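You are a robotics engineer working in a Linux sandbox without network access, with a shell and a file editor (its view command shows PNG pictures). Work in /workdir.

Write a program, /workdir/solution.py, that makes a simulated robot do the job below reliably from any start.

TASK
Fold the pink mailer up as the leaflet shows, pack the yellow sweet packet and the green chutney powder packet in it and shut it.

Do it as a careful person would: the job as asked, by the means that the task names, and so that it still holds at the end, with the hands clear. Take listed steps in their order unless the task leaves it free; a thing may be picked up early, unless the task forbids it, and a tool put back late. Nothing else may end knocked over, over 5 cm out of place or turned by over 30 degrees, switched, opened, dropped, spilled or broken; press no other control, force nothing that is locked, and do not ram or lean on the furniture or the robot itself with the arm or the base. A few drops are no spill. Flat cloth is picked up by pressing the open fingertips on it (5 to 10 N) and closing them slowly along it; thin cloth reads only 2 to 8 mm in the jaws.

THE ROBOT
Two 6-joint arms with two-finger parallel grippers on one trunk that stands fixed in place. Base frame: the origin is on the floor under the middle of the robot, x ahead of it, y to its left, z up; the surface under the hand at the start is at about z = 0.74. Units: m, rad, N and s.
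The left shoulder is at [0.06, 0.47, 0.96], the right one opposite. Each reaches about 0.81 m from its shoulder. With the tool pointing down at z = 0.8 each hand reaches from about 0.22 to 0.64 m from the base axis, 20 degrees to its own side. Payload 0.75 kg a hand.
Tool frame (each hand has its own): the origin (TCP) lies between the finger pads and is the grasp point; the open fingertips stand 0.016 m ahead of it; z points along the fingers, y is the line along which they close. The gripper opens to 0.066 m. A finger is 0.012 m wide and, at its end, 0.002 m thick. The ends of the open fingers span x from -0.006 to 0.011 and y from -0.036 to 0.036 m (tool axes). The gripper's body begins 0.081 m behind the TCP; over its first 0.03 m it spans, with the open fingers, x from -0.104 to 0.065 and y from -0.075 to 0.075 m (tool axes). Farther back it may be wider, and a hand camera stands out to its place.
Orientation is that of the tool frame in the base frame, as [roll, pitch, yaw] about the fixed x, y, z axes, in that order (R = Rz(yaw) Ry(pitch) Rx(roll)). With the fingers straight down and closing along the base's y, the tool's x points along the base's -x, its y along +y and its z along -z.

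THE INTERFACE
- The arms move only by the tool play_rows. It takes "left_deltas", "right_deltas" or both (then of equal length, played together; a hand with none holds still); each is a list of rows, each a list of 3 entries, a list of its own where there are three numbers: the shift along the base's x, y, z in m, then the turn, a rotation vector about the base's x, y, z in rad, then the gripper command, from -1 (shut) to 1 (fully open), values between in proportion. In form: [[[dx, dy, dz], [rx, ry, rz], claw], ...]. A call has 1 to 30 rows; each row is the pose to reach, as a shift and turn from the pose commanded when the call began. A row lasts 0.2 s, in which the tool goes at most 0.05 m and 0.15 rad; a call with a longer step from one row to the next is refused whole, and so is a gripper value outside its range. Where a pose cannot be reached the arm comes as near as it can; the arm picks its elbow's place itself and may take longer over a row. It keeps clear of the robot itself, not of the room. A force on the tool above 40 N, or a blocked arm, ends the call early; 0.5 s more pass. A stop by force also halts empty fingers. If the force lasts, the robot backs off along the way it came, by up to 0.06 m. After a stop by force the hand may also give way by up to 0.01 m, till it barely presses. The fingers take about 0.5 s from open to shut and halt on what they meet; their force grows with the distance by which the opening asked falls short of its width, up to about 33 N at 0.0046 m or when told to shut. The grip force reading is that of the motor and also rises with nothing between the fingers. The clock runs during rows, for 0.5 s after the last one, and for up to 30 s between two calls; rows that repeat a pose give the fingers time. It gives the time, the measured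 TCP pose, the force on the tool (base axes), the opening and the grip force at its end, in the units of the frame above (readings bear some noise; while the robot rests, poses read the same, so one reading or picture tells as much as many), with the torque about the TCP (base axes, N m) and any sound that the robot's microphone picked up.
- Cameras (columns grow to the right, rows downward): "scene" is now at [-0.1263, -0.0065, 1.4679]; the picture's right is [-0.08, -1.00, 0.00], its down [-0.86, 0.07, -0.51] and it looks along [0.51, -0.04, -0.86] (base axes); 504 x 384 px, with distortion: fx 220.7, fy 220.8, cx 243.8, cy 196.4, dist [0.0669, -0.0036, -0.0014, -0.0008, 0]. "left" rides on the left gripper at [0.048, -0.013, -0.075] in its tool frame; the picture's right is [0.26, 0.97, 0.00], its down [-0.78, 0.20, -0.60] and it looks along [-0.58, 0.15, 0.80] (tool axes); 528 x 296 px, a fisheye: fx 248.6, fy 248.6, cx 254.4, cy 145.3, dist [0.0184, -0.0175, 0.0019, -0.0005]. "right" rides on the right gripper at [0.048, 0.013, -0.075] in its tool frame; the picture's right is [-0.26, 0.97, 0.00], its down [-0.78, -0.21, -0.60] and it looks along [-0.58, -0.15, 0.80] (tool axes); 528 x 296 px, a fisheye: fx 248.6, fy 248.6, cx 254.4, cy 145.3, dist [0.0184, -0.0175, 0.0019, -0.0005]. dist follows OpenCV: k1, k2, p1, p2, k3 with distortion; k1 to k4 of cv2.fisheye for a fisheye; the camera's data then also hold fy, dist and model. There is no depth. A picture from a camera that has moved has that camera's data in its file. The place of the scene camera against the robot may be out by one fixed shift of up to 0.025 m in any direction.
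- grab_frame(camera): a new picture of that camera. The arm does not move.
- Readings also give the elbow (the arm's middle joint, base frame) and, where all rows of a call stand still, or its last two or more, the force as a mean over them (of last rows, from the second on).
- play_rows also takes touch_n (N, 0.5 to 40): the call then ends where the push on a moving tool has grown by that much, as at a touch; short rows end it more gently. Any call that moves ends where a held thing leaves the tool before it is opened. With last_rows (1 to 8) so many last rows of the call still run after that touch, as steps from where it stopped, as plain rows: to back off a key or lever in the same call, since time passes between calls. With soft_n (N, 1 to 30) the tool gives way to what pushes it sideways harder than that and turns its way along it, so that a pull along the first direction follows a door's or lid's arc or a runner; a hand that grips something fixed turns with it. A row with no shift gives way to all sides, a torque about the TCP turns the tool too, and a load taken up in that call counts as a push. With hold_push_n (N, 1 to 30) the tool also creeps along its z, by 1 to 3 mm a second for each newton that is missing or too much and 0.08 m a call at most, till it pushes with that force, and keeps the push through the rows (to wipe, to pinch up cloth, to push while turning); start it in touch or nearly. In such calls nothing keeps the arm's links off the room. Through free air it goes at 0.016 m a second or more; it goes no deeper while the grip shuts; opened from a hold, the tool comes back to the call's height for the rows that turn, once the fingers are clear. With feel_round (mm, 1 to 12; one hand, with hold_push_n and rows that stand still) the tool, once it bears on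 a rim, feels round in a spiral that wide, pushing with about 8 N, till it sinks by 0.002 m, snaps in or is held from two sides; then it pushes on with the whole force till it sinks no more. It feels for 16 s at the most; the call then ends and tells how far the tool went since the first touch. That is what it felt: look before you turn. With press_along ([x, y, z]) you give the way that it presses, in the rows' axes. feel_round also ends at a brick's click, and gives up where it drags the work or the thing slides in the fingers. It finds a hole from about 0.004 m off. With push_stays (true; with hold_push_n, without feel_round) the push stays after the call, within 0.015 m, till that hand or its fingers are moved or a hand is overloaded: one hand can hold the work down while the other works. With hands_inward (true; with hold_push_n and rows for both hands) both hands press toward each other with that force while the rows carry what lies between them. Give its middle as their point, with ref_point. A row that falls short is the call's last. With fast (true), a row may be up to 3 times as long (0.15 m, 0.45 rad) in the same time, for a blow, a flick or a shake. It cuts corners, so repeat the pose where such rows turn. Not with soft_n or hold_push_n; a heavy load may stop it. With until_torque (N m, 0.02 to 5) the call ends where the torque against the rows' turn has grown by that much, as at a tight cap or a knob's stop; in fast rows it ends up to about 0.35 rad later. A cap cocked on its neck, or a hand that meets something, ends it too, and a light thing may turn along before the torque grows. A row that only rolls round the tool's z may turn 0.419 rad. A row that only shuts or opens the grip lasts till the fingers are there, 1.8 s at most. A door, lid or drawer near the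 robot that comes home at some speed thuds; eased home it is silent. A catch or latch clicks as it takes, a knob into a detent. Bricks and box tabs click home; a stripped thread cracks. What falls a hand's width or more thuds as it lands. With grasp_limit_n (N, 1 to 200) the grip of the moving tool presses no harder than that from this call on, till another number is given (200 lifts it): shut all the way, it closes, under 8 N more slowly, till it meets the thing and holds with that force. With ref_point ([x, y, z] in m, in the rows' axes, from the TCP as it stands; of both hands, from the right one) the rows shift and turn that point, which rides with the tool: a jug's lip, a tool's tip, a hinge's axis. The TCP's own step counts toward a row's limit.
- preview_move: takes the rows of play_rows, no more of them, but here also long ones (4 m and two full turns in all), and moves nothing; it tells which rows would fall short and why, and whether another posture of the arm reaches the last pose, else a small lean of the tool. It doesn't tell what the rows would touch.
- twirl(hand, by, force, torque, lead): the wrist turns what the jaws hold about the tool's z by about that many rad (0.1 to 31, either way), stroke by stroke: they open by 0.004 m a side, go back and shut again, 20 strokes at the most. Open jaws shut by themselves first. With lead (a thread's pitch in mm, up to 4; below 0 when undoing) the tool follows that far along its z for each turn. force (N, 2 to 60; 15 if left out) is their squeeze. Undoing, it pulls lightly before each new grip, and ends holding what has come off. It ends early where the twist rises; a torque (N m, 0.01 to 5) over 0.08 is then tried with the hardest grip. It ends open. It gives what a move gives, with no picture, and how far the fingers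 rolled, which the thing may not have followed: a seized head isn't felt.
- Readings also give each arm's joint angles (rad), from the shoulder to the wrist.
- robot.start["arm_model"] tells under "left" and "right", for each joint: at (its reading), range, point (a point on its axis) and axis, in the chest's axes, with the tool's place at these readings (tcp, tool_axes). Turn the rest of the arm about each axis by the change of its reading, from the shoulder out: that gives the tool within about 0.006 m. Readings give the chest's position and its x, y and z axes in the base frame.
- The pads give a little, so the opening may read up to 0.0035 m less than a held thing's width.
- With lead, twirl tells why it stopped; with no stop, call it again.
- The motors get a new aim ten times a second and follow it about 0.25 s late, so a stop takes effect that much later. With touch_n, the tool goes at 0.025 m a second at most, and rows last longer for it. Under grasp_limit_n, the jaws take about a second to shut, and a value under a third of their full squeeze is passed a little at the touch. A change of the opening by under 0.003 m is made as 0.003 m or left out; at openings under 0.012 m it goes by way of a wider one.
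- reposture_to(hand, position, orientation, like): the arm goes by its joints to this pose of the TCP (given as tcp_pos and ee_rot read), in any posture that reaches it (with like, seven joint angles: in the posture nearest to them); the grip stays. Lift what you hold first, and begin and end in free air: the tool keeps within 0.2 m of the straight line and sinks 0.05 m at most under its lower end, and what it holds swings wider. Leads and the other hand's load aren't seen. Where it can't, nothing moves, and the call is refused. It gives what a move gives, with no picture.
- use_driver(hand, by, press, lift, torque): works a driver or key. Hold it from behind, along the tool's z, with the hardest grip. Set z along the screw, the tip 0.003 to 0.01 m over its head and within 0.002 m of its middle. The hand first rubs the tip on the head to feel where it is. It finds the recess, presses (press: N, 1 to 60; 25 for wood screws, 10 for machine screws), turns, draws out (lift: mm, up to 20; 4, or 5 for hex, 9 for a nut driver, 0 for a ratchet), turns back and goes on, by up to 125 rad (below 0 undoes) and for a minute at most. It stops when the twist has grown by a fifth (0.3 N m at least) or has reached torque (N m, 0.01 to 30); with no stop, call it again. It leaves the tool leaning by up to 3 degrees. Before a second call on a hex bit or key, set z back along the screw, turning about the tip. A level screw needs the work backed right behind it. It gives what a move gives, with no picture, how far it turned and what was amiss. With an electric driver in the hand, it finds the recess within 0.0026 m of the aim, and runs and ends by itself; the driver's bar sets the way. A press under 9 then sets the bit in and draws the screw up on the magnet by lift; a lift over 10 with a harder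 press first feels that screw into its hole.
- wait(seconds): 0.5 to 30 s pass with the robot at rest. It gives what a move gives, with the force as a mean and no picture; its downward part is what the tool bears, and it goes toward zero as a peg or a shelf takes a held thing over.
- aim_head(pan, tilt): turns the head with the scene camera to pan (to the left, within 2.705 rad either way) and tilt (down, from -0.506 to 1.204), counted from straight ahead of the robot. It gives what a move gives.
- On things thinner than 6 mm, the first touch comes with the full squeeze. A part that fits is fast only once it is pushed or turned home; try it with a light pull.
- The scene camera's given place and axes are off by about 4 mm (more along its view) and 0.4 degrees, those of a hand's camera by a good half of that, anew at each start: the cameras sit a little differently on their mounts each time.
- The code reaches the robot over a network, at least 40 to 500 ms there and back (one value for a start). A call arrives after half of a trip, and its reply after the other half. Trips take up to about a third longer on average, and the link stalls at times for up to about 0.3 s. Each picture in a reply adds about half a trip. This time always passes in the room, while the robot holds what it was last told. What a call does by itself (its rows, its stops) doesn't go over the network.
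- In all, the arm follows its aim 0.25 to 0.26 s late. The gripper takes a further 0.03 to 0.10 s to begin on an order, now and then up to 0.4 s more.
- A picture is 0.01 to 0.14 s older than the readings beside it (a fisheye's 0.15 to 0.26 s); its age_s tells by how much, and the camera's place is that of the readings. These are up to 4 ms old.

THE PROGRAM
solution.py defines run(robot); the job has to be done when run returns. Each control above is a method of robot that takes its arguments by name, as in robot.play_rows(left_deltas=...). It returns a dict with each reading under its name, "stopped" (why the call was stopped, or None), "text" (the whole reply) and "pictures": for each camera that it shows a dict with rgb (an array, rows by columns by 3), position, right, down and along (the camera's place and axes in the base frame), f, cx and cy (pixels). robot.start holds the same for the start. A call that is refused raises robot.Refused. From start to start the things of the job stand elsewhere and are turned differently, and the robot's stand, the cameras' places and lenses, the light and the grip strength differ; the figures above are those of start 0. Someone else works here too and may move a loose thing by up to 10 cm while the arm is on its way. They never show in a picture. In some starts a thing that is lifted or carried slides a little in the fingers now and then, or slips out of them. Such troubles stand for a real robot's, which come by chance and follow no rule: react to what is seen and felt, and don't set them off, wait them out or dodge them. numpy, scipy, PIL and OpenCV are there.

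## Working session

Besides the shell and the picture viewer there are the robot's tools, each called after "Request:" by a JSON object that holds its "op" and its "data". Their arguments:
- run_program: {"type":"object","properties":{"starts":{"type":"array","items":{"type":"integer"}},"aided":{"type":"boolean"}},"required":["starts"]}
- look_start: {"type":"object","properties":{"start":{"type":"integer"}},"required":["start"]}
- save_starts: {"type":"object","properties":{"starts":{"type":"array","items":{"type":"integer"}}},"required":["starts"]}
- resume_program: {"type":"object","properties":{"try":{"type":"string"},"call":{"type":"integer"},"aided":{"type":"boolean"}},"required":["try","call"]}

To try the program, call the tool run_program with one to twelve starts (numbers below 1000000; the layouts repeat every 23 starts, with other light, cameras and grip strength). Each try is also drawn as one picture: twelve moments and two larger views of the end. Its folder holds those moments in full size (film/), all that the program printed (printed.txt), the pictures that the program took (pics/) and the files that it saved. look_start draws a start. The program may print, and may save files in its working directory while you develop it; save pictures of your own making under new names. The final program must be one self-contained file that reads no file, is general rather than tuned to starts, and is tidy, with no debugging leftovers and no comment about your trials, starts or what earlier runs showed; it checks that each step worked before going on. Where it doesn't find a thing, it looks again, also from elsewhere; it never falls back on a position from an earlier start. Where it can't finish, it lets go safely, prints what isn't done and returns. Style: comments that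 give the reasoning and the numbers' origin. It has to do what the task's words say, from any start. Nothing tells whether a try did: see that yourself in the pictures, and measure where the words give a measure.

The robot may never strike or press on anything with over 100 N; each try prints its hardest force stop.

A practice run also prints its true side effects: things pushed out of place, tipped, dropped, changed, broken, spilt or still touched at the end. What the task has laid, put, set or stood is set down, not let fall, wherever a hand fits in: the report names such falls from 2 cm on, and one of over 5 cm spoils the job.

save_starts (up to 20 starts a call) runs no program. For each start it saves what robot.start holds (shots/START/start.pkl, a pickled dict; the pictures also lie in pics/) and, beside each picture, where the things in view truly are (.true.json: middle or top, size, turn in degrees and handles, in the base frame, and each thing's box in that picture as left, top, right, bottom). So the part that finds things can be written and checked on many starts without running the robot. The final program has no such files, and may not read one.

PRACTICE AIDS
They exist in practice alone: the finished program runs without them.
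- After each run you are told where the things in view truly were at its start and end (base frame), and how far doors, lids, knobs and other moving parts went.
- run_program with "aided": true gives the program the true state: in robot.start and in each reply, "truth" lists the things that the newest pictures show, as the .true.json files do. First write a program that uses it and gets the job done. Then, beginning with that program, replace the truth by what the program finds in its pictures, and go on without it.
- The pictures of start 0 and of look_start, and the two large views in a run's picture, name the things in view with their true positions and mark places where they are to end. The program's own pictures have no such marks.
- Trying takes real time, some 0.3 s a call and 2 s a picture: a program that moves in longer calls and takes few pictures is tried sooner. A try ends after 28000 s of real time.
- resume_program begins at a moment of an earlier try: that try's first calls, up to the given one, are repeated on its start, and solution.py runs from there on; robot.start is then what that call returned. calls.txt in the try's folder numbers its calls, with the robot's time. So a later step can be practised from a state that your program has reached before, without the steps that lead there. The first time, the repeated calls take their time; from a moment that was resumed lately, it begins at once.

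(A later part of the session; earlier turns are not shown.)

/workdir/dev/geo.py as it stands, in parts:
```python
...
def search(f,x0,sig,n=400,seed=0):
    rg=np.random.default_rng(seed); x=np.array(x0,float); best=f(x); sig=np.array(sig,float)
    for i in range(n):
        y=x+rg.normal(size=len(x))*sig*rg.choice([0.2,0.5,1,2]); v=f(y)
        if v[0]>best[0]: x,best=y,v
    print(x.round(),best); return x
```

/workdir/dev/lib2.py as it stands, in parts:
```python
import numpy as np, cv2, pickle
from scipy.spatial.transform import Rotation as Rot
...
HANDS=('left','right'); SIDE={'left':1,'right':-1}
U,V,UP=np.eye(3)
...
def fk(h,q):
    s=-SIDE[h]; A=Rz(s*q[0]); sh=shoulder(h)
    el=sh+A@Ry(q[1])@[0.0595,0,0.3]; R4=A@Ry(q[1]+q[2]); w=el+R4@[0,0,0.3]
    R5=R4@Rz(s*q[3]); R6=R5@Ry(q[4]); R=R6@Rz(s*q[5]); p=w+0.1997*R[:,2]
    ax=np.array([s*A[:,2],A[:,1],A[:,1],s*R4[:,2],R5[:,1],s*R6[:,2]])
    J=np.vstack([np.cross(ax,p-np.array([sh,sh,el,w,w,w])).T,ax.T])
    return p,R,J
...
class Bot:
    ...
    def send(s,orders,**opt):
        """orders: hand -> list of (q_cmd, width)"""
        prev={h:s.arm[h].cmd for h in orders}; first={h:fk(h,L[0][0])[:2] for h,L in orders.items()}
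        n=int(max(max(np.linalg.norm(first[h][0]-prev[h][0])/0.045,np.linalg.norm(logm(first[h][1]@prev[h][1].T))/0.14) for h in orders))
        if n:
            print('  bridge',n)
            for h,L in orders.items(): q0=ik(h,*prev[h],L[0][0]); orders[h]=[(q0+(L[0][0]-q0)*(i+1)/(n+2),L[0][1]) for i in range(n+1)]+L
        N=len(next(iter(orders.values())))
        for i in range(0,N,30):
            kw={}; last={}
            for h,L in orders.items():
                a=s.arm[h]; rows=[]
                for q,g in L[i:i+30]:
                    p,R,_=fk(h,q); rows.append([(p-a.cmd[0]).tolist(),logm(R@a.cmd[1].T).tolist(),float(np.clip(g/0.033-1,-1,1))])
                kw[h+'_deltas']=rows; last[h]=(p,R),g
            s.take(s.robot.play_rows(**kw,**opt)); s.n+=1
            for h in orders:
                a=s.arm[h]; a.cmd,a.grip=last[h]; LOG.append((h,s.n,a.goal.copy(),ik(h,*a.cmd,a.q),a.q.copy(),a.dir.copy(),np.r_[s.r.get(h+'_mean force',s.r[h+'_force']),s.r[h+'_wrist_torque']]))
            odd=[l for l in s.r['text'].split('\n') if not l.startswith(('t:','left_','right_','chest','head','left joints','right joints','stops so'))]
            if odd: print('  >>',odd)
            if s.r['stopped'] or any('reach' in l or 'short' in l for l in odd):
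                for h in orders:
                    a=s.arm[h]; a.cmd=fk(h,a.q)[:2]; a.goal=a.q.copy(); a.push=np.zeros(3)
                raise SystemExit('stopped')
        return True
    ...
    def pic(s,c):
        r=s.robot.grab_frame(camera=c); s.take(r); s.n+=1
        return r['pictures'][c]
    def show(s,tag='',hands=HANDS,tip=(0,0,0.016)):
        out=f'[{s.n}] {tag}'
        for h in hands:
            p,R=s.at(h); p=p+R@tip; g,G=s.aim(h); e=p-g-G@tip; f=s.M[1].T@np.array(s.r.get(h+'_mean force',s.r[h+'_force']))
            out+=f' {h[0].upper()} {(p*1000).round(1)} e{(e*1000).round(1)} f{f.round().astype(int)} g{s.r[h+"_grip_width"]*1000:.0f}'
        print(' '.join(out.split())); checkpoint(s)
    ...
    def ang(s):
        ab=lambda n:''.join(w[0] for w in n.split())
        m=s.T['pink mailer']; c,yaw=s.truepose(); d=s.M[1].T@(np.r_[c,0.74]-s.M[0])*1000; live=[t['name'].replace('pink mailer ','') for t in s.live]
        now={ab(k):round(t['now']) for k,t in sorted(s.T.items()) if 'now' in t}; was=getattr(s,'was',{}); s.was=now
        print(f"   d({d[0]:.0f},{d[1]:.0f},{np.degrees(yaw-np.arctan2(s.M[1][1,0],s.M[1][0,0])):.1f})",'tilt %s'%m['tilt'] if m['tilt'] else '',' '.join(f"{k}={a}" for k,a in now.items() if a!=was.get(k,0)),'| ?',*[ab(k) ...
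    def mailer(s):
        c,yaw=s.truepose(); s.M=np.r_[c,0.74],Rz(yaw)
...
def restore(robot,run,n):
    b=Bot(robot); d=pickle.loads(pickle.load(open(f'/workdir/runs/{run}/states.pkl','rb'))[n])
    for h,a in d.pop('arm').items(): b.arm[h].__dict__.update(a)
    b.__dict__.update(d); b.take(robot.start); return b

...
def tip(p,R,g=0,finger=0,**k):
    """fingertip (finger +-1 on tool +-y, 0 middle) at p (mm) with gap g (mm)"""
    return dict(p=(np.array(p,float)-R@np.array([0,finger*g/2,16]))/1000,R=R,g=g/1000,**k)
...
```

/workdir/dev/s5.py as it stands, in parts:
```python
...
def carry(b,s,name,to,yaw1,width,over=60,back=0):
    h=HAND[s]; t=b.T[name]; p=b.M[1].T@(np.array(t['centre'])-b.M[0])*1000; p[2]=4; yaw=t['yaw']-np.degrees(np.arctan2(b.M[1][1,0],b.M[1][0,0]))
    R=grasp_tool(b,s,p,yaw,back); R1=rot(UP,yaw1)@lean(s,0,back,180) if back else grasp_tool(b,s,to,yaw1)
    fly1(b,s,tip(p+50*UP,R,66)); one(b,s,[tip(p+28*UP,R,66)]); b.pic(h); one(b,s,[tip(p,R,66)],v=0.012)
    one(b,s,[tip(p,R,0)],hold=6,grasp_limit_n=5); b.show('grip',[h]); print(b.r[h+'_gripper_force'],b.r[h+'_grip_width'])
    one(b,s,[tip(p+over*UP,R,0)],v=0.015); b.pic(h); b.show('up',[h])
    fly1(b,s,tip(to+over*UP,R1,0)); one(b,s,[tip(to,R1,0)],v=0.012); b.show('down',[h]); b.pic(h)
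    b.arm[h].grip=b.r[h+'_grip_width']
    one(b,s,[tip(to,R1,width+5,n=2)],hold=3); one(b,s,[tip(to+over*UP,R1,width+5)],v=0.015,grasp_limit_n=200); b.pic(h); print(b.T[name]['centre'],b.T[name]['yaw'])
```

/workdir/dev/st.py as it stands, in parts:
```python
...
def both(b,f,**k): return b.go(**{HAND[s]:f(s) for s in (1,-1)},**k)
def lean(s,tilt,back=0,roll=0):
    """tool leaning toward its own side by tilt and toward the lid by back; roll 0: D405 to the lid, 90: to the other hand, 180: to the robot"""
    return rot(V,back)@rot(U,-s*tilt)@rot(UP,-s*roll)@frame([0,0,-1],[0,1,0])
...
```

Request:
{"op": "resume_program", "data": {"try": "037_start3", "call": 92, "aided": true}}

```text
start 3: the program ran to its end; ended at 483 s after 122 calls; force stops 0; side effects: sweet box right inner is still touched; sweet box left inner is still touched; picture: runs/039_start3/film.png
truly, at the start (base frame, m): pink mailer middle [0.334, -0.015, 0.741], turned -90.0 degrees; yellow sweet packet middle [0.421, 0.314, 0.751], turned 158.0 degrees; pink mailer inside top [0.338, -0.015, 0.743], turned -90.0 degrees; green chutney powder packet middle [0.551, -0.204, 0.749], turned -39.0 degrees; pink mailer left wall top middle [0.334, 0.143, 0.741], turned to 0.0 degrees (shut 90.0, open 0.0); pink mailer left inner wall middle [0.334, 0.177, 0.741], turned to 0.0 degrees (shut 90.0, open 0.0); pink mailer left back ear middle [0.421, 0.098, 0.741], turned to 0.0 degrees (shut 90.0, open 0.0); pink mailer left outer wall middle [0.334, 0.108, 0.741], turned to -0.0 degrees (shut 90.0, open 0.0); pink mailer left lid wing middle [0.509, 0.088, 0.741], turned to 0.0 degrees (shut 90.0, open 0.0); pink mailer left front ear middle [0.248, 0.098, 0.741],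 turned to -0.0 degrees (shut 90.0, open 0.0); pink mailer back wall middle [0.423, -0.015, 0.741], turned to -0.0 degrees (shut 90.0, open 0.0); pink mailer lid middle [0.509, -0.015, 0.741], turned to -0.0 degrees (shut 90.0, open 0.0); pink mailer front wall middle [0.247, -0.015, 0.741], turned to 0.0 degrees (shut 90.0, open 0.0); pink mailer tuck flap middle [0.592, -0.015, 0.741], turned to -0.0 degrees (shut 90.0, open 0.0); pink mailer right back ear middle [0.421, -0.127, 0.741], turned to 0.0 degrees (shut 90.0, open 0.0); pink mailer right outer wall middle [0.334, -0.137, 0.741], turned to -0.0 degrees (shut 90.0, open 0.0)
truly, at the end (base frame, m): pink mailer middle [0.383, 0.002, 0.741], turned -90.0 degrees; yellow sweet packet middle [0.539, 0.218, 0.751], turned -156.0 degrees; pink mailer inside top [0.387, 0.002, 0.743], turned -90.0 degrees; green chutney powder packet middle [0.551, -0.204, 0.749], turned -39.0 degrees; pink mailer left outer wall middle [0.383, 0.093, 0.773], turned to 89.2 degrees (shut 90.0, open 0.0); pink mailer left inner wall middle [0.383, 0.078, 0.78], turned to 115.4 degrees (shut 90.0, open 0.0); pink mailer right outer wall middle [0.384, -0.09, 0.773], turned to 88.7 degrees (shut 90.0, open 0.0); pink mailer right inner wall middle [0.384, -0.07, 0.777], turned to 64.0 degrees (shut 90.0, open 0.0); pink mailer right wall top middle [0.384, -0.087, 0.805], turned to 90.8 degrees (shut 90.0, open 0.0); pink mailer left wall top middle [0.383, 0.091, 0.807], turned to 45.0 degrees (shut 90.0, open 0.0); pink mailer right back ear middle [0.417, -0.086, 0.773], turned to 89.3 degrees (shut 90.0, open 0.0); pink mailer left back ear middle [0.416, 0.09, 0.773], turned to 89.4 degrees (shut 90.0, open 0.0); pink mailer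 left front ear middle [0.351, 0.089, 0.772], turned to 89.5 degrees (shut 90.0, open 0.0); pink mailer right front ear middle [0.352, -0.086, 0.772], turned to 89.4 degrees (shut 90.0, open 0.0); pink mailer right lid wing middle [0.449, -0.101, 0.859], turned to 0.5 degrees (shut 90.0, open 0.0); pink mailer back wall middle [0.442, 0.002, 0.773], turned to 86.2 degrees (shut 90.0, open 0.0)
truly, parts that move: pink mailer left wall top turns from 90 (shut) to 0 (open) degrees: 0 at the start, 0 to 58.4 on the way, 45 at the end; pink mailer left inner wall turns from 90 (shut) to 0 (open) degrees: 0 at the start, 0 to 139.4 on the way, 115.4 at the end; pink mailer left back ear turns from 90 (shut) to 0 (open) degrees: 0 at the start, -22.9 to 140.1 on the way, 89.4 at the end; pink mailer left outer wall turns from 90 (shut) to 0 (open) degrees: -0 at the start, -0 to 90.5 on the way, 89.2 at the end; pink mailer left lid wing turns from 90 (shut) to 0 (open) degrees: 0 at the start, 0 to 8.2 on the way, 8 at the end; pink mailer left front ear turns from 90 (shut) to 0 (open) degrees: -0 at the start, -29.1 to 154.3 on the way, 89.5 at the end; pink mailer back wall turns from 90 (shut) to 0 (open) degrees: -0 at the start, -0 to 93.1 on the way, 86.2 at the end; pink mailer lid turns from 90 (shut) to 0 (open) degrees: -0 at the start, -0.2 to 0.1 on the way, -0.2 at the end
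 f[-1 -1 -3] g64
   d(0,0,0.0)  bw=89 rbe=85 riw=13 row=43 rwt=14 | ?
[171] 93 R [ -1.9 -67.5 96.7] e[-1.9 -0.1 -1.8] f[-3 -4 2] g64
   d(0,0,0.0)  rbe=90 riw=18 row=90 rwt=20 | ?
   d(0,0,0.0)   | ?
[174] side up R [ 1. -208.7 109.4] e[ 1. -0.6 0.4] f[ 2 0 -2] g64
   d(0,0,0.0)  rbe=86 riw=9 rwt=8 | ?
   d(-0,-1,0.0)  row=50 | ?
[176] right up L [ -4.4 22. 121.1] e[ 0.3 -0.7 -1.2] f[ 0 -1 -1] g0 R [ 0.8 -191.7 138.2] e[ 0.8 -0.7 0.4] f[ 1 2 -2] g64
left inner wall (r67.5,a-0.2,s1.5) d0,0 w-0.0 |(r62.8,a-0.6,s1.7) d0,0 w-0.0 |(r62.9,a10.1,s1.8) d0,0 w2.8 |(r63.0,a28.7,s1.6) d0,0 w14.0 |(r63.0,a50.8,s1.4) d0,0 w37.5 |(r62.9,a63.5,s1.5) d0,0 w52.8 |
[186] scooped L [ -1.8 158.9 63.4] e[-1.8 -2.8 2.9] f[-1 6 4] g54
   d(0,0,0.0)  liw=23 lwt=1 | ?
[190] under L [ 0.2 192.3 5.3] e[ 0.1 0. -0.9] f[-2 0 2] g64
   d(0,0,0.0)   | ?
[191] 45 L [ -0.4 152.9 79. ] e[-0.4 -0.7 -1.1] f[ 0 2 -3] g64
   d(0,0,0.0)  liw=36 low=36 lwt=8 | ?
[192] 93 L [-1.3 65.4 98.4] e[-1.4 -1.9 -0.1] f[-2 2 2] g64
   d(0,0,0.0)  bw=87 liw=37 low=88 rbe=84 | ?
   d(0,0,0.0)   | ?
[195] side up L [ 0.1 208.4 110.1] e[0.1 0.4 1.2] f[ 2 -2 -1] g64
   d(0,0,0.0)  lbe=84 liw=24 lwt=3 | ?
   d(0,0,-0.0)   | ?
[197] sides up L [ -0.5 192.3 139. ] e[-0.5 0.3 1.2] f[ 2 0 -2] g64 R [ -2.7 -21.9 124.9] e[ 2. -0.3 2.6] f[ 1 0 -2] g0
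[200] 35 L [ 6.3 80.9 84.2] e[-1.7 -2.7 0.1] f[-2 2 1] g64 R [ 7. -81.6 84.3] e[-1.1 2. 0.2] f[-3 -2 1] g66
   d(0,4,0.0)  lbe=90 liw=35 low=90 lwt=7 rbe=90 riw=17 row=90 rwt=18 | ?
[202] 90 L [ 7.8 67. 50.4] e[-0.3 1.2 -1.3] f[-2 2 3] g64 R [ 7.2 -64.5 51.3] e[-0.8 1.3 -0.3] f[-3 -2 2] g66
   d(1,3,0.0)  liw=78 lwt=16 riw=23 rwt=65 | ?
[204] 120 L [ 9.5 71. 36.2] e[ 1.5 2.3 -0. ] f[-2 2 3] g51 R [ 8.6 -70. 37.3] e[ 0.5 -1.3 1. ] f[-2 0 3] g52
   d(1,2,0.0)  liw=108 lwt=14 rbe=89 riw=36 row=86 rwt=85 | ?
[206] 150 L [10. 80. 25.1] e[ 1.9 3.2 -0.1] f[-2 1 2] g33 R [ 9.9 -78.8 26.1] e[ 1.9 -2. 0.9] f[-1 0 3] g34
   d(2,1,0.6)  lfe=90 liw=139 lwt=13 rfe=89 riw=54 row=89 rwt=98 | ?
[208] 172 L [10.1 82.1 24.1] e[ 2.1 -2.6 3.7] f[-1 2 4] g18 R [ 9. -79.6 26.2] e[1. 5.1 5.8] f[-3 -2 5] g22
   d(1,1,0.0)  bw=86 liw=130 llw=8 lwt=37 rfe=90 riw=64 | ?
[210] shut L [ 9.8 86.1 22.7] e[ 1.8 -1.3 3.7] f[ 1 -3 1] g8 R [ 9. -80.7 26.4] e[1. 6.7 7.3] f[2 4 1] g20
   d(1,-0,0.0)  liw=123 lwt=56 riw=70 rwt=93 | ?
[213] open L [10. 85.5 22.2] e[ 2. -1.9 3.2] f[ 2 -3 -1] g40 R [ 9.5 -83.5 25.8] e[1.5 3.8 6.8] f[2 3 0] g40
   d(1,-0,-0.0)  lbe=89 liw=115 low=89 lwt=45 rfe=89 riw=64 rwt=91 | ?
```

```bash
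cd /workdir; head -60 runs/039_start3/printed.txt | cut -c1-170; ls runs/039_start3/pics | wc -l; python3 dev/sheet.py last 3 0.8 0 8 lr
```

```text
[98] grip L [ 43.1 310.9 2.8] e[-2. -0.6 -1.3] f[0 0 3] g52
6.9 0.0516
[100] up L [ 43.4 313.4 62.5] e[-1.7 1.8 -1.6] f[ 0 0 -3] g52
[102] down L [148.4 249.9 2.8] e[-1.6 -0.1 -1.3] f[0 0 0] g52
[0.527, 0.256, 0.751] -180.0
[106] parked L [149.5 250.6 63.8] e[-0.6 0.6 -0.3] f[-1 0 -2] g57 R [ -11.2 -135.4 45.9] e[-11.2 6.5 -6.2] f[ 2 1 -4] g0
[112] 90 L [-26. 90.4 29.4] e[-2.4 -1.8 0.4] f[-2 2 1] g0
   d(-0,-1,0.0)  fw=88 lfe=84 l=0 | ?
[113] 148 L [-43.1 54.3 25. ] e[-4.8 -2.7 -0.8] f[1 1 2] g0
   d(-0,-1,0.0)  fw=78 lfe=154 | ?
   d(-0,-1,0.0)   | ?
[116] ear L [-39.9 142. 23.9] e[ 1.1 -0.9 -1.3] f[ 2 -2 -3] g0
   d(-0,-1,0.0)  lfe=92 | ?
[119] opened L [62. 77.8 40.9] e[2.9 1.8 0.8] f[-5 2 3] g0
   d(-0,-1,0.0)  bw=78 llw=6 | ?
   d(-0,-1,0.0)   | ?
[122] 90 L [20.7 88.5 29.5] e[-2.7 -2.5 0.8] f[ 2 0 -1] g0
   d(-0,-1,0.0)  bw=87 lbe=89 | ?
[123] 148 L [38. 60.2 27. ] e[1.5 2.2 1.1] f[-3 3 2] g0
   d(-0,-1,0.0)  bw=78 lbe=140 | ?
   d(-0,-1,0.0)   | ?
[126] ear L [ 40.5 143.7 24.8] e[-0.3 0.8 -0.2] f[ 1 -1 2] g0
   d(-0,-1,0.0)  lbe=83 | ?
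[128] left ears L [ -0.4 170.2 59.4] e[-0.4 0.2 -0.7] f[ 2 -1 -3] g0 R [-11.5 -19.3 92.5] e[2.5 0.6 0.4] f[ 0 0 -2] g0
[135] 90 R [-25.1 -90.2 30.9] e[-1.5 1.9 1.9] f[-2 -3 3] g0
   d(1,1,0.0)  fw=87 rfe=86 | ?
[136] 148 R [-43.3 -53.1 25.5] e[-5. 3.8 -0.3] f[ 1 -1 1] g0
   d(1,1,0.0)  fw=74 rfe=156 | ?
   d(1,1,0.0)   | ?
[139] ear R [ -40.2 -142.5 23.8] e[ 0.8 0.5 -1.4] f[ 1 1 -2] g0
   d(1,1,0.0)  fw=72 rfe=93 | ?
[142] 90 R [ 20.1 -87.4 30.5] e[-3.2 3.5 1.9] f[ 2 0 -3] g0
   d(1,1,0.0)  bw=84 rbe=91 | ?
[143] 148 R [ 38.7 -58.6 26.6] e[ 2.2 -0.6 0.7] f[-2 -2 3] g0
   d(1,1,0.0)  bw=77 rbe=141 | ?
   d(1,1,0.0)   | ?
[146] ear R [ 40.8 -143.7 25.2] e[ 0. -0.9 0.1] f[0 1 0] g0
   d(1,1,0.0)  rbe=84 | ?
[149] square R [ 58.4 -70.9 56.1] e[-1.1 1.1 0.8] f[ 6 3 -2] g0
   d(1,1,0.0)  bw=92 | ?
   d(1,1,0.0)   | ?
[152] square R [-58.7 -71.1 57.4] e[ 4.5 -1.1 1. ] f[-3 -3 1] g0
   d(1,1,0.0)  fw=91 | ?
   d(1,1,0.0)  fw=90 | ?
   d(2,1,-0.0)   | ?
[155] ears L [-15.6 19.4 92.9] e[1.3 0.5 0.8] f[ 0 0 -2] g0 R [ -1.9 -172.3 59.9] e[ 0.1 -1.3 -0.1] f[-3 -1 2] g0
right inner wall (r68.9,a0.0,s-1.4) d0,0 w-0.0 |(r63.9,a-0.1,s-0.9) d0,0 w-0.0 |(r63.9,a10.8,s-1.4) d0,0 w3.2 |(r63.5,a28.3,s-1.4) d0,0 w14.7 |(r58.2,a54.7,s-3.8) d0,0 w2
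[165] scooped R [ -4.4 -156.2 61.4] e[-4.4 6.8 1.2] f[ 0 -3 -2] g52
   d(0,0,0.0)  bw=91 riw=15 row=15 rwt=15 | ?
[169] under R [ 0.6 -193.2 6.2] e[ 0.6 -0.9 -0. ] f[-2 -1 2] g64
   d(0,0,0.0)  riw=8 row=2 rwt=7 | ?
[170] 45 R [ -1.3 -152. 80.4] e[-1.3 1.6 0.3] f[-1 -1 -3] g64
   d(0,0,0.0)  bw=89 rbe=85 riw=13 row=43 rwt=14 | ?
[171] 93 R [ -1.9 -67.5 96.7] e[-1.9 -0.1 -1.8] f[-3 -4 2] g64
   d(0,0,0.0)  rbe=90 riw=18 row=90 rwt=20 | ?
   d(0,0,0.0)   | ?
[174] side up R [ 1. -208.7 109.4] e[ 1. -0.6 0.4] f[ 2 0 -2] g64
   d(0,0,0.0)  rbe=86 riw=9 rwt=8 | ?
   d(-0,-1,0.0)  row=50 | ?
[176] right up L [ -4.4 22. 121.1] e[ 0.3 -0.7 -1.2] f[ 0 -1 -1] g0 R [ 0.8 -191.7 138.2] e[ 0.8 -0.7 0.4] f[ 1 2 -2] g64
50
/workdir/runs/039_start3 6
```

View /workdir/v/s.png

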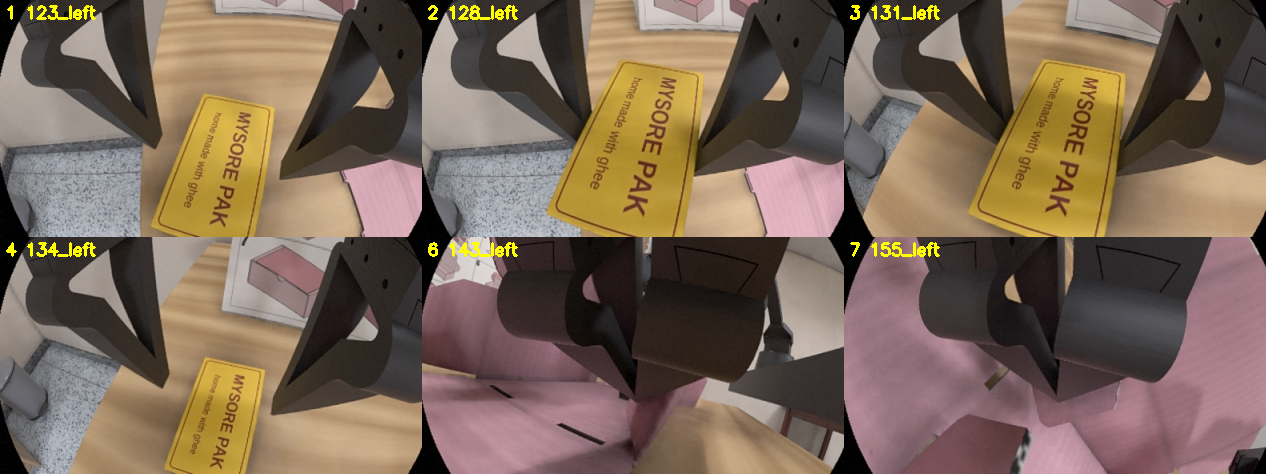

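```bash
cd /workdir; python3 dev/sheet.py last 3 1 17 24 l; ls runs/039_start3/film
```

```text
/workdir/runs/039_start3 9
00_194s.png
01_206s.png
02_223s.png
03_256s.png
04_287s.png
05_309s.png
06_334s.png
07_360s.png
08_402s.png
09_429s.png
10_455s.png
11_483s.png
```

View /workdir/v/s.png

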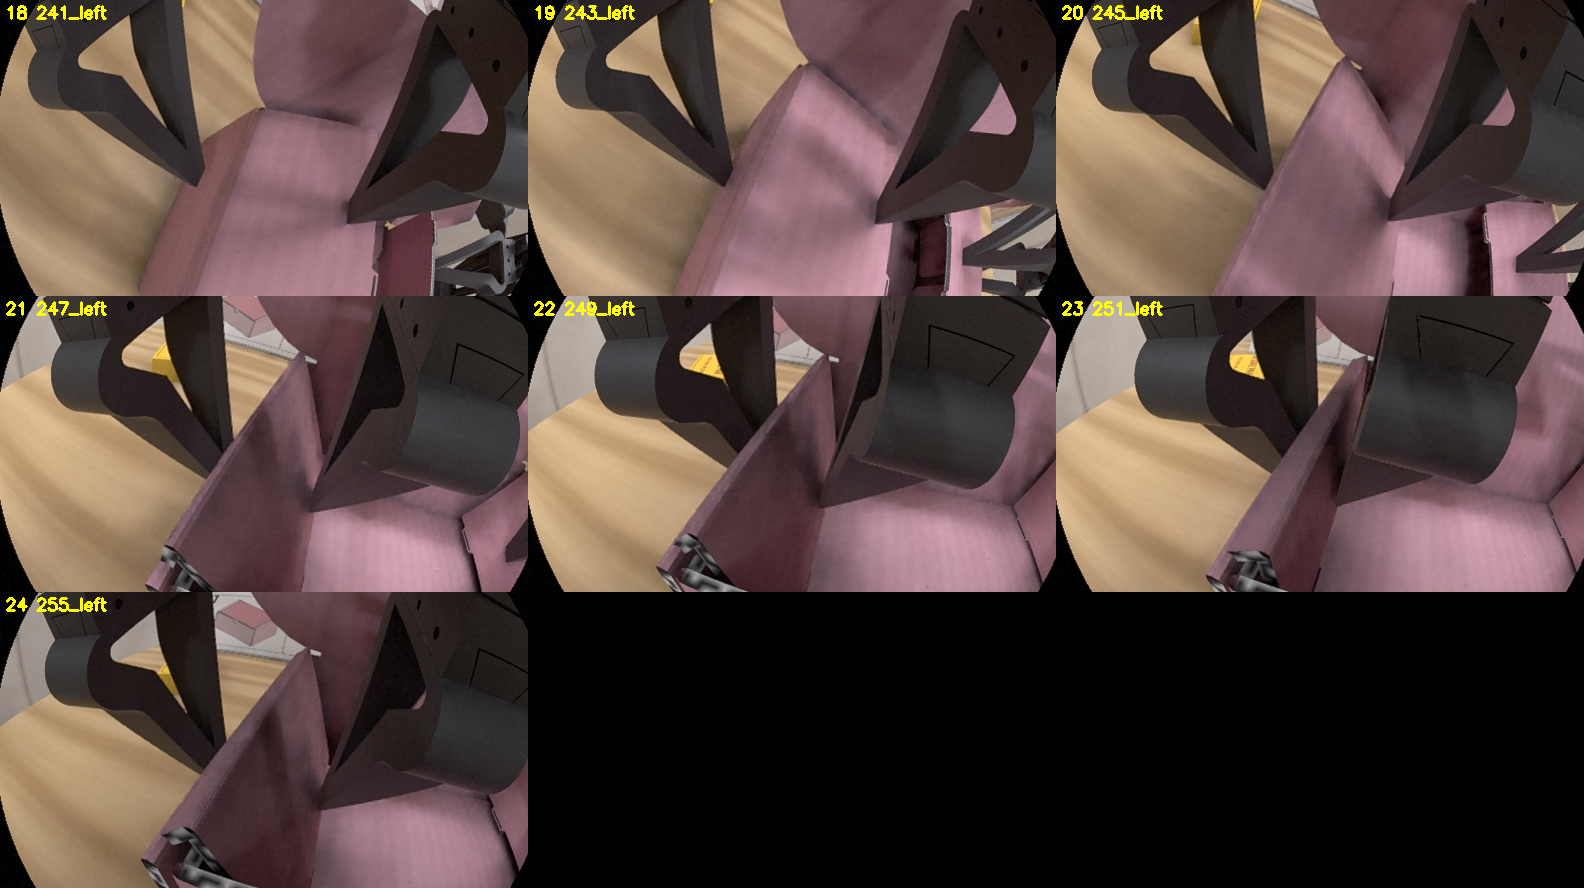

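```bash
cd /workdir
cat > dev/r.py <<'E'
def run(robot):
    b=restore(robot,'039_start3',213); b.mailer()
    def rep(tag):
        b.show(tag); b.pic('left'); b.pic('right'); b.ang(); print([b.r[h+'_gripper_force'] for h in HANDS])
    T=lambda s,w,g,**k:tip([0,s*87.4,w],lean(s,0,-24),g,**k)
    both(b,lambda s:[T(s,24,56),T(s,8,60)],v=0.008); rep('low')
    both(b,lambda s:[T(s,8,30,n=3),T(s,8,20,n=3)],hold=2); rep('20')
    both(b,lambda s:[T(s,8,0,n=3)],hold=4); rep('shut')
    both(b,lambda s:[T(s,8,0,f=-20*UP)],hold=4); rep('pressed')
    both(b,lambda s:[T(s,8,0,f=0*UP),T(s,8,40,n=2)],hold=3); rep('open')
E
./mk lib2 st s1 s2 s3 s4 s5 r
```

```text
(no output)
```

Request:
{"op": "resume_program", "data": {"try": "039_start3", "call": 213, "aided": true}}

```text
start 3: the program crashed; ended at 487 s after 4 calls; force stops 0; side effects: sweet box left side is still touched; sweet box left inner is still touched; picture: runs/040_start3/film.png
truly, at the start (base frame, m): pink mailer middle [0.334, -0.015, 0.741], turned -90.0 degrees; yellow sweet packet middle [0.421, 0.314, 0.751], turned 158.0 degrees; pink mailer inside top [0.338, -0.015, 0.743], turned -90.0 degrees; green chutney powder packet middle [0.551, -0.204, 0.749], turned -39.0 degrees; pink mailer left wall top middle [0.334, 0.143, 0.741], turned to 0.0 degrees (shut 90.0, open 0.0); pink mailer left inner wall middle [0.334, 0.177, 0.741], turned to 0.0 degrees (shut 90.0, open 0.0); pink mailer left back ear middle [0.421, 0.098, 0.741], turned to 0.0 degrees (shut 90.0, open 0.0); pink mailer left outer wall middle [0.334, 0.108, 0.741], turned to -0.0 degrees (shut 90.0, open 0.0); pink mailer left lid wing middle [0.509, 0.088, 0.741], turned to 0.0 degrees (shut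 90.0, open 0.0); pink mailer left front ear middle [0.248, 0.098, 0.741], turned to -0.0 degrees (shut 90.0, open 0.0); pink mailer back wall middle [0.423, -0.015, 0.741], turned to -0.0 degrees (shut 90.0, open 0.0); pink mailer lid middle [0.509, -0.015, 0.741], turned to -0.0 degrees (shut 90.0, open 0.0); pink mailer front wall middle [0.247, -0.015, 0.741], turned to 0.0 degrees (shut 90.0, open 0.0); pink mailer tuck flap middle [0.592, -0.015, 0.741], turned to -0.0 degrees (shut 90.0, open 0.0); pink mailer right back ear middle [0.421, -0.127, 0.741], turned to 0.0 degrees (shut 90.0, open 0.0); pink mailer right outer wall middle [0.334, -0.137, 0.741], turned to -0.0 degrees (shut 90.0, open 0.0)
truly, at the end (base frame, m): pink mailer middle [0.375, 0.005, 0.741], turned -90.0 degrees; yellow sweet packet middle [0.539, 0.218, 0.751], turned -156.0 degrees; pink mailer inside top [0.379, 0.005, 0.743], turned -90.0 degrees; green chutney powder packet middle [0.551, -0.204, 0.749], turned -39.0 degrees; pink mailer right outer wall middle [0.376, -0.086, 0.773], turned to 89.6 degrees (shut 90.0, open 0.0); pink mailer right inner wall middle [0.376, -0.078, 0.776], turned to 105.6 degrees (shut 90.0, open 0.0); pink mailer left outer wall middle [0.375, 0.095, 0.773], turned to 90.1 degrees (shut 90.0, open 0.0); pink mailer left inner wall middle [0.375, 0.084, 0.779], turned to 122.0 degrees (shut 90.0, open 0.0); pink mailer left front ear middle [0.343, 0.092, 0.772], turned to 89.6 degrees (shut 90.0, open 0.0); pink mailer right front ear middle [0.344, -0.083, 0.772], turned to 89.5 degrees (shut 90.0, open 0.0); pink mailer left back ear middle [0.409, 0.092, 0.773], turned to 89.6 degrees (shut 90.0, open 0.0); pink mailer right wall top middle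 [0.376, -0.083, 0.806], turned to 70.1 degrees (shut 90.0, open 0.0); pink mailer left wall top middle [0.375, 0.093, 0.807], turned to 46.5 degrees (shut 90.0, open 0.0); pink mailer front wall middle [0.318, 0.004, 0.773], turned to 89.6 degrees (shut 90.0, open 0.0); pink mailer back wall middle [0.434, 0.005, 0.773], turned to 85.9 degrees (shut 90.0, open 0.0); pink mailer right lid wing middle [0.441, -0.098, 0.859], turned to 0.5 degrees (shut 90.0, open 0.0)
truly, parts that move: pink mailer left wall top turns from 90 (shut) to 0 (open) degrees: 0 at the start, 0 to 58.4 on the way, 46.5 at the end; pink mailer left inner wall turns from 90 (shut) to 0 (open) degrees: 0 at the start, 0 to 139.4 on the way, 122 at the end; pink mailer left back ear turns from 90 (shut) to 0 (open) degrees: 0 at the start, -22.9 to 140.1 on the way, 89.6 at the end; pink mailer left outer wall turns from 90 (shut) to 0 (open) degrees: -0 at the start, -0 to 90.5 on the way, 90.1 at the end; pink mailer left lid wing turns from 90 (shut) to 0 (open) degrees: 0 at the start, 0 to 8.2 on the way, 8 at the end; pink mailer left front ear turns from 90 (shut) to 0 (open) degrees: -0 at the start, -29.1 to 154.3 on the way, 89.6 at the end; pink mailer back wall turns from 90 (shut) to 0 (open) degrees: -0 at the start, -0 to 93.1 on the way, 85.9 at the end; pink mailer lid turns from 90 (shut) to 0 (open) degrees: -0 at the start, -0.2 to 0.1 on the way, -0.2 at the end
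[214] low L [-1.4 87.2 7.6] e[-1.5 -0.1 -0.4] f[0 1 1] g59 R [ -1.3 -85.8 9.4] e[-1.3 1.5 1.3] f[-1 0 1] g60
   d(-5,-1,0.0)  lbe=89 lfe=89 liw=114 low=89 lwt=43 rfe=89 riw=64 rwt=89 | ?
[0.3, 0.8]
  >> ['stopped in row 8 (right hand): the held thing left the tool; the commanded pose is now the measured one']
stopped
```

```bash
cd /workdir; python3 - <<'E'
s=open('/workdir/dev/lib2.py').read()
s=s.replace("""            if s.r['stopped'] or any(""","""            if s.r['stopped'] and 'left the tool' in s.r['text']:
                row=int(re.search(r'stopped in row (\\d+)',s.r['text']).group(1))
                for h in orders: a=s.arm[h]; a.cmd=fk(h,a.q)[:2]
                return s.send({h:L[i+row-1:] for h,L in orders.items()},**opt)
            if s.r['stopped'] or any(""").replace("import numpy as np, cv2, pickle","import numpy as np, cv2, pickle, re")
s=s.replace("raise SystemExit('stopped')","print('STOPPED'); raise SystemExit(0)")
open('/workdir/dev/lib2.py','w').write(s)
E
cat > dev/r.py <<'E'
def run(robot):
    b=restore(robot,'039_start3',213); b.mailer()
    def rep(tag):
        b.show(tag); b.pic('left'); b.pic('right'); b.ang(); print([b.r[h+'_gripper_force'] for h in HANDS])
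    T=lambda s,w,g,**k:tip([4,s*87.4,w],lean(s,0,-22),g,**k)
    both(b,lambda s:[T(s,22,60),T(s,8,62)],v=0.008); rep('low')
    both(b,lambda s:[T(s,8,0,n=5)],hold=4); rep('shut')
    both(b,lambda s:[T(s,8,0,f=-10*UP)],hold=3); rep('pressed')
    both(b,lambda s:[T(s,8,0,f=-20*UP)],hold=3); rep('pressed')
    both(b,lambda s:[T(s,8,0,f=0*UP),T(s,8,40,n=2)],hold=3); rep('open')
E
./mk lib2 st s1 s2 s3 s4 s5 r
```

```text
(no output)
```

Request:
{"op": "resume_program", "data": {"try": "039_start3", "call": 213, "aided": true}}

```text
start 3: the program ran to its end; ended at 496 s after 16 calls; force stops 0; side effects: sweet box left side is still touched; sweet box left inner is still touched; picture: runs/041_start3/film.png
truly, at the start (base frame, m): pink mailer middle [0.334, -0.015, 0.741], turned -90.0 degrees; yellow sweet packet middle [0.421, 0.314, 0.751], turned 158.0 degrees; pink mailer inside top [0.338, -0.015, 0.743], turned -90.0 degrees; green chutney powder packet middle [0.551, -0.204, 0.749], turned -39.0 degrees; pink mailer left wall top middle [0.334, 0.143, 0.741], turned to 0.0 degrees (shut 90.0, open 0.0); pink mailer left inner wall middle [0.334, 0.177, 0.741], turned to 0.0 degrees (shut 90.0, open 0.0); pink mailer left back ear middle [0.421, 0.098, 0.741], turned to 0.0 degrees (shut 90.0, open 0.0); pink mailer left outer wall middle [0.334, 0.108, 0.741], turned to -0.0 degrees (shut 90.0, open 0.0); pink mailer left lid wing middle [0.509, 0.088, 0.741], turned to 0.0 degrees (shut 90.0, open 0.0); pink mailer left front ear middle [0.248, 0.098, 0.741], turned to -0.0 degrees (shut 90.0, open 0.0); pink mailer back wall middle [0.423, -0.015, 0.741], turned to -0.0 degrees (shut 90.0, open 0.0); pink mailer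 lid middle [0.509, -0.015, 0.741], turned to -0.0 degrees (shut 90.0, open 0.0); pink mailer front wall middle [0.247, -0.015, 0.741], turned to 0.0 degrees (shut 90.0, open 0.0); pink mailer tuck flap middle [0.592, -0.015, 0.741], turned to -0.0 degrees (shut 90.0, open 0.0); pink mailer right back ear middle [0.421, -0.127, 0.741], turned to 0.0 degrees (shut 90.0, open 0.0); pink mailer right outer wall middle [0.334, -0.137, 0.741], turned to -0.0 degrees (shut 90.0, open 0.0)
truly, at the end (base frame, m): pink mailer middle [0.379, 0.016, 0.742], turned -90.0 degrees; yellow sweet packet middle [0.539, 0.218, 0.751], turned -156.0 degrees; pink mailer inside top [0.383, 0.016, 0.743], turned -90.0 degrees; green chutney powder packet middle [0.551, -0.204, 0.749], turned -39.0 degrees; pink mailer right outer wall middle [0.378, -0.074, 0.773], turned to 89.9 degrees (shut 90.0, open 0.0); pink mailer right inner wall middle [0.378, -0.067, 0.776], turned to 109.2 degrees (shut 90.0, open 0.0); pink mailer left outer wall middle [0.379, 0.109, 0.773], turned to 87.1 degrees (shut 90.0, open 0.0); pink mailer left inner wall middle [0.379, 0.087, 0.785], turned to 106.2 degrees (shut 90.0, open 0.0); pink mailer right back ear middle [0.412, -0.071, 0.773], turned to 89.5 degrees (shut 90.0, open 0.0); pink mailer right front ear middle [0.347, -0.071, 0.772], turned to 89.5 degrees (shut 90.0, open 0.0); pink mailer left back ear middle [0.413, 0.104, 0.773], turned to 89.1 degrees (shut 90.0, open 0.0); pink mailer right wall top middle [0.378, -0.071, 0.806], turned to 69.4 degrees (shut 90.0, open 0.0); pink mailer left wall top middle [0.379, 0.108, 0.807], turned to 38.7 degrees (shut 90.0, open 0.0); pink mailer front wall middle [0.322, 0.017, 0.773],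 turned to 89.6 degrees (shut 90.0, open 0.0); pink mailer back wall middle [0.437, 0.016, 0.773], turned to 85.8 degrees (shut 90.0, open 0.0); pink mailer right lid wing middle [0.444, -0.087, 0.859], turned to 0.5 degrees (shut 90.0, open 0.0)
truly, parts that move: pink mailer left wall top turns from 90 (shut) to 0 (open) degrees: 0 at the start, 0 to 59.3 on the way, 38.7 at the end; pink mailer left inner wall turns from 90 (shut) to 0 (open) degrees: 0 at the start, 0 to 122.4 on the way, 106.2 at the end; pink mailer left back ear turns from 90 (shut) to 0 (open) degrees: 0 at the start, 0 to 89.9 on the way, 89.1 at the end; pink mailer left outer wall turns from 90 (shut) to 0 (open) degrees: -0 at the start, -0 to 90.4 on the way, 87.1 at the end; pink mailer left lid wing turns from 90 (shut) to 0 (open) degrees: 0 at the start, 0 to 8 on the way, 8 at the end; pink mailer left front ear turns from 90 (shut) to 0 (open) degrees: -0 at the start, -0 to 90 on the way, 89.3 at the end; pink mailer back wall turns from 90 (shut) to 0 (open) degrees: -0 at the start, -0 to 86.2 on the way, 85.8 at the end; pink mailer lid turns from 90 (shut) to 0 (open) degrees: -0 at the start, -0 to -0 on the way, -0 at the end
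[214] low L [ 4.6 87.3 9.2] e[ 0.6 -0.1 1.2] f[0 0 1] g61 R [ 5.6 -86.6 11. ] e[1.6 0.8 2.9] f[1 1 1] g61
   d(-1,0,0.0)  lbe=89 lfe=89 liw=113 low=88 lwt=42 rfe=89 riw=64 rwt=91 | ?
[0.2, 0.8]
  >> ['stopped in row 4 (right hand): the held thing left the tool; the commanded pose is now the measured one']
[218] shut L [ 2.9 86.5 7.1] e[-1.1 -0.8 -0.9] f[ 0 0 -1] g8 R [ 4.4 -86.1 9.1] e[0.3 1.2 1.1] f[0 0 0] g8
   d(-2,1,0.0)  lbe=90 lfe=90 liw=121 low=90 lwt=58 rbe=90 rfe=90 riw=110 row=90 rwt=70 | ?
[25.5, 21.7]
[221] pressed L [ 1. 86.7 6.2] e[-3. -0.7 -1.8] f[-1 -1 0] g8 R [ 2.4 -86. 8.5] e[-1.6 1.3 0.5] f[-1 0 2] g8
   d(-5,1,0.0) tilt 1 lwt=59 | ?
[25.7, 21.3]
[224] pressed L [ 0.9 86.7 4.9] e[-3.1 -0.7 -3.2] f[ 1 -3 9] g8 R [ 2.4 -86.1 7.5] e[-1.7 1.3 -0.5] f[ 1 2 10] g8
   d(-5,1,0.0)  liw=120 | ?
[26.3, 21.8]
[227] open L [ 2.5 85.1 6.2] e[-1.5 -2.3 -1.8] f[ 0 0 -1] g40 R [ 3. -85.5 8.4] e[-1.1 1.9 0.4] f[ 0 -1 -1] g40
   d(-4,14,-0.6)  lbe=89 lfe=89 liw=106 low=87 lwt=39 riw=109 rwt=69 | ?
[1.3, 0.1]
```

```bash
cd /workdir; ls runs/041_start3/pics/*.png; python3 - <<'E'
import cv2,glob,numpy as np
F=sorted(glob.glob('/workdir/runs/041_start3/pics/*.png'))[-4:]
T=[cv2.resize((255*(cv2.imread(f)[::-1,::-1]/255.)**0.6).astype(np.uint8),None,fx=1.5,fy=1.5,interpolation=cv2.INTER_CUBIC) for f in F]
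cv2.imwrite('/workdir/v/s.png',np.vstack([np.hstack(T[:2]),np.hstack(T[2:])]))
E
```

```text
runs/041_start3/pics/258_left.png
runs/041_start3/pics/259_right.png
runs/041_start3/pics/262_left.png
runs/041_start3/pics/263_right.png
runs/041_start3/pics/265_left.png
runs/041_start3/pics/266_right.png
runs/041_start3/pics/268_left.png
runs/041_start3/pics/269_right.png
runs/041_start3/pics/271_left.png
runs/041_start3/pics/272_right.png
```

View /workdir/v/s.png

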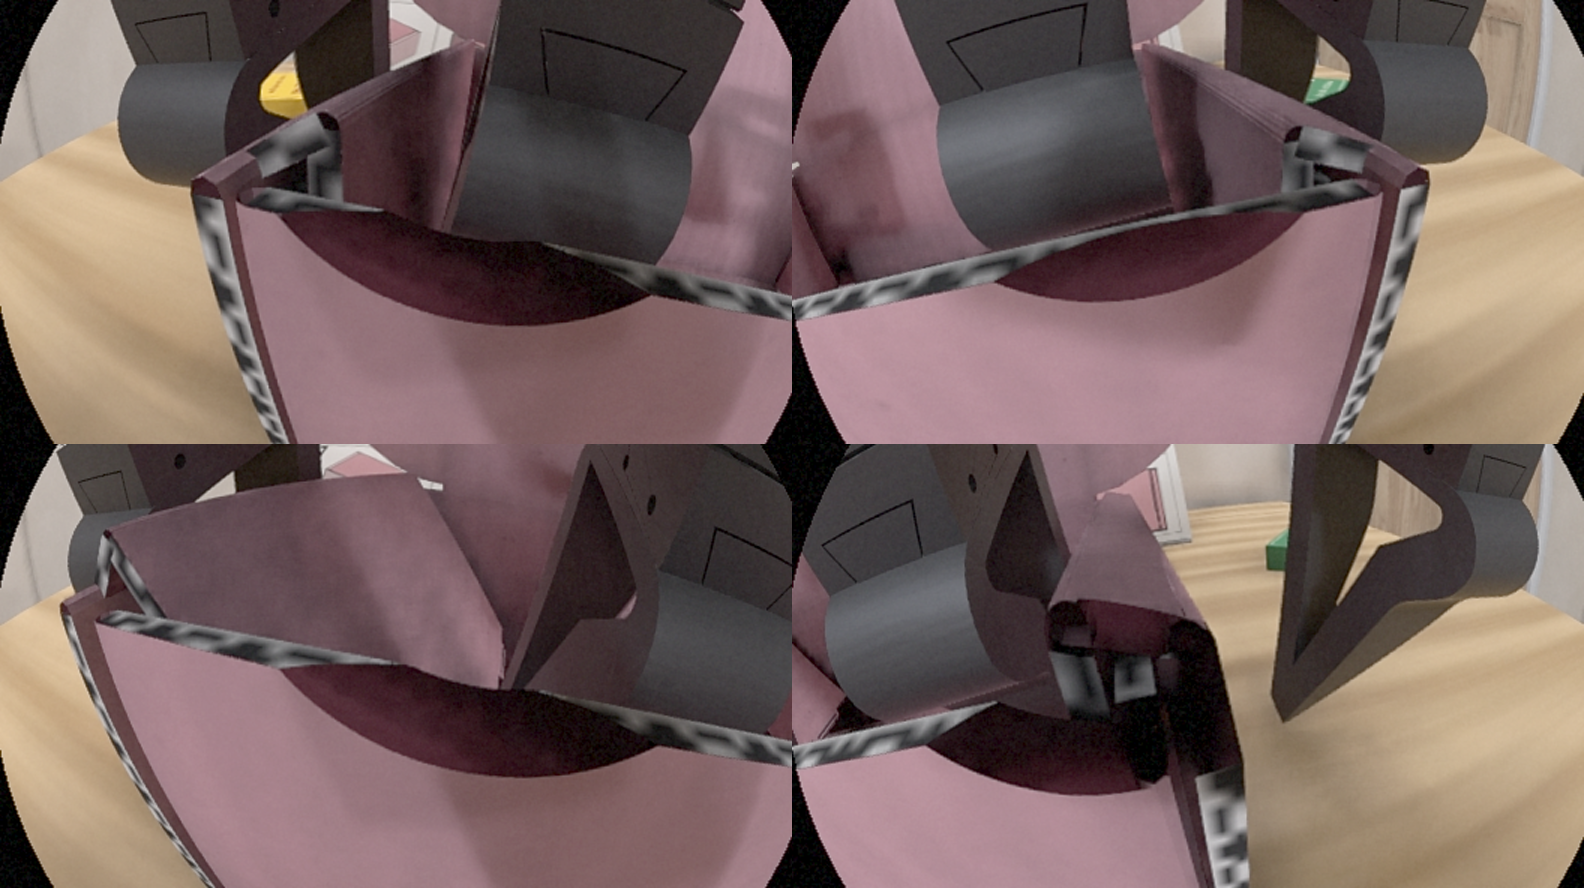

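```bash
cd /workdir; cat > dev/r.py <<'E'
def run(robot):
    b=restore(robot,'041_start3',227); b.mailer()
    def rep(tag):
        b.show(tag); b.pic('left'); b.pic('right'); b.ang()
    T=lambda s,w,g,v=87.4,**k:tip([4,s*v,w],lean(s,0,-22),g,**k)
    both(b,lambda s:[T(s,8,62),T(s,40,62),T(s,85,62)],v=0.012); rep('off'); b.pic('scene'); b.ang(); b.mailer()
    both(b,lambda s:[T(s,85,0,85.5),T(s,69,0,85.5)],v=0.008); rep('touch')
    for f in (5,10,16):
        both(b,lambda s:[T(s,66,0,85.5,f=-f*UP)],hold=3); rep(f'press {f}')
    both(b,lambda s:[T(s,66,0,85.5,f=0*UP),T(s,85,0)],hold=3); rep('off')
    both(b,lambda s:[T(s,85,66,72),T(s,45,66,72),T(s,20,60,80),T(s,8,50,84)],v=0.012); rep('low')
    both(b,lambda s:[T(s,8,0,n=5)],hold=4); rep('shut')
    both(b,lambda s:[T(s,8,40,n=2)],hold=3); rep('open')
    both(b,lambda s:[T(s,85,40),T(s,85,0,85.5),T(s,69,0,85.5),T(s,66,0,85.5,f=-16*UP)],v=0.012,hold=3); rep('press')
    both(b,lambda s:[T(s,66,0,85.5,f=0*UP),T(s,95,0)],hold=3); rep('off')
E
./mk lib2 st s1 s2 s3 s4 s5 r
```

```text
(no output)
```

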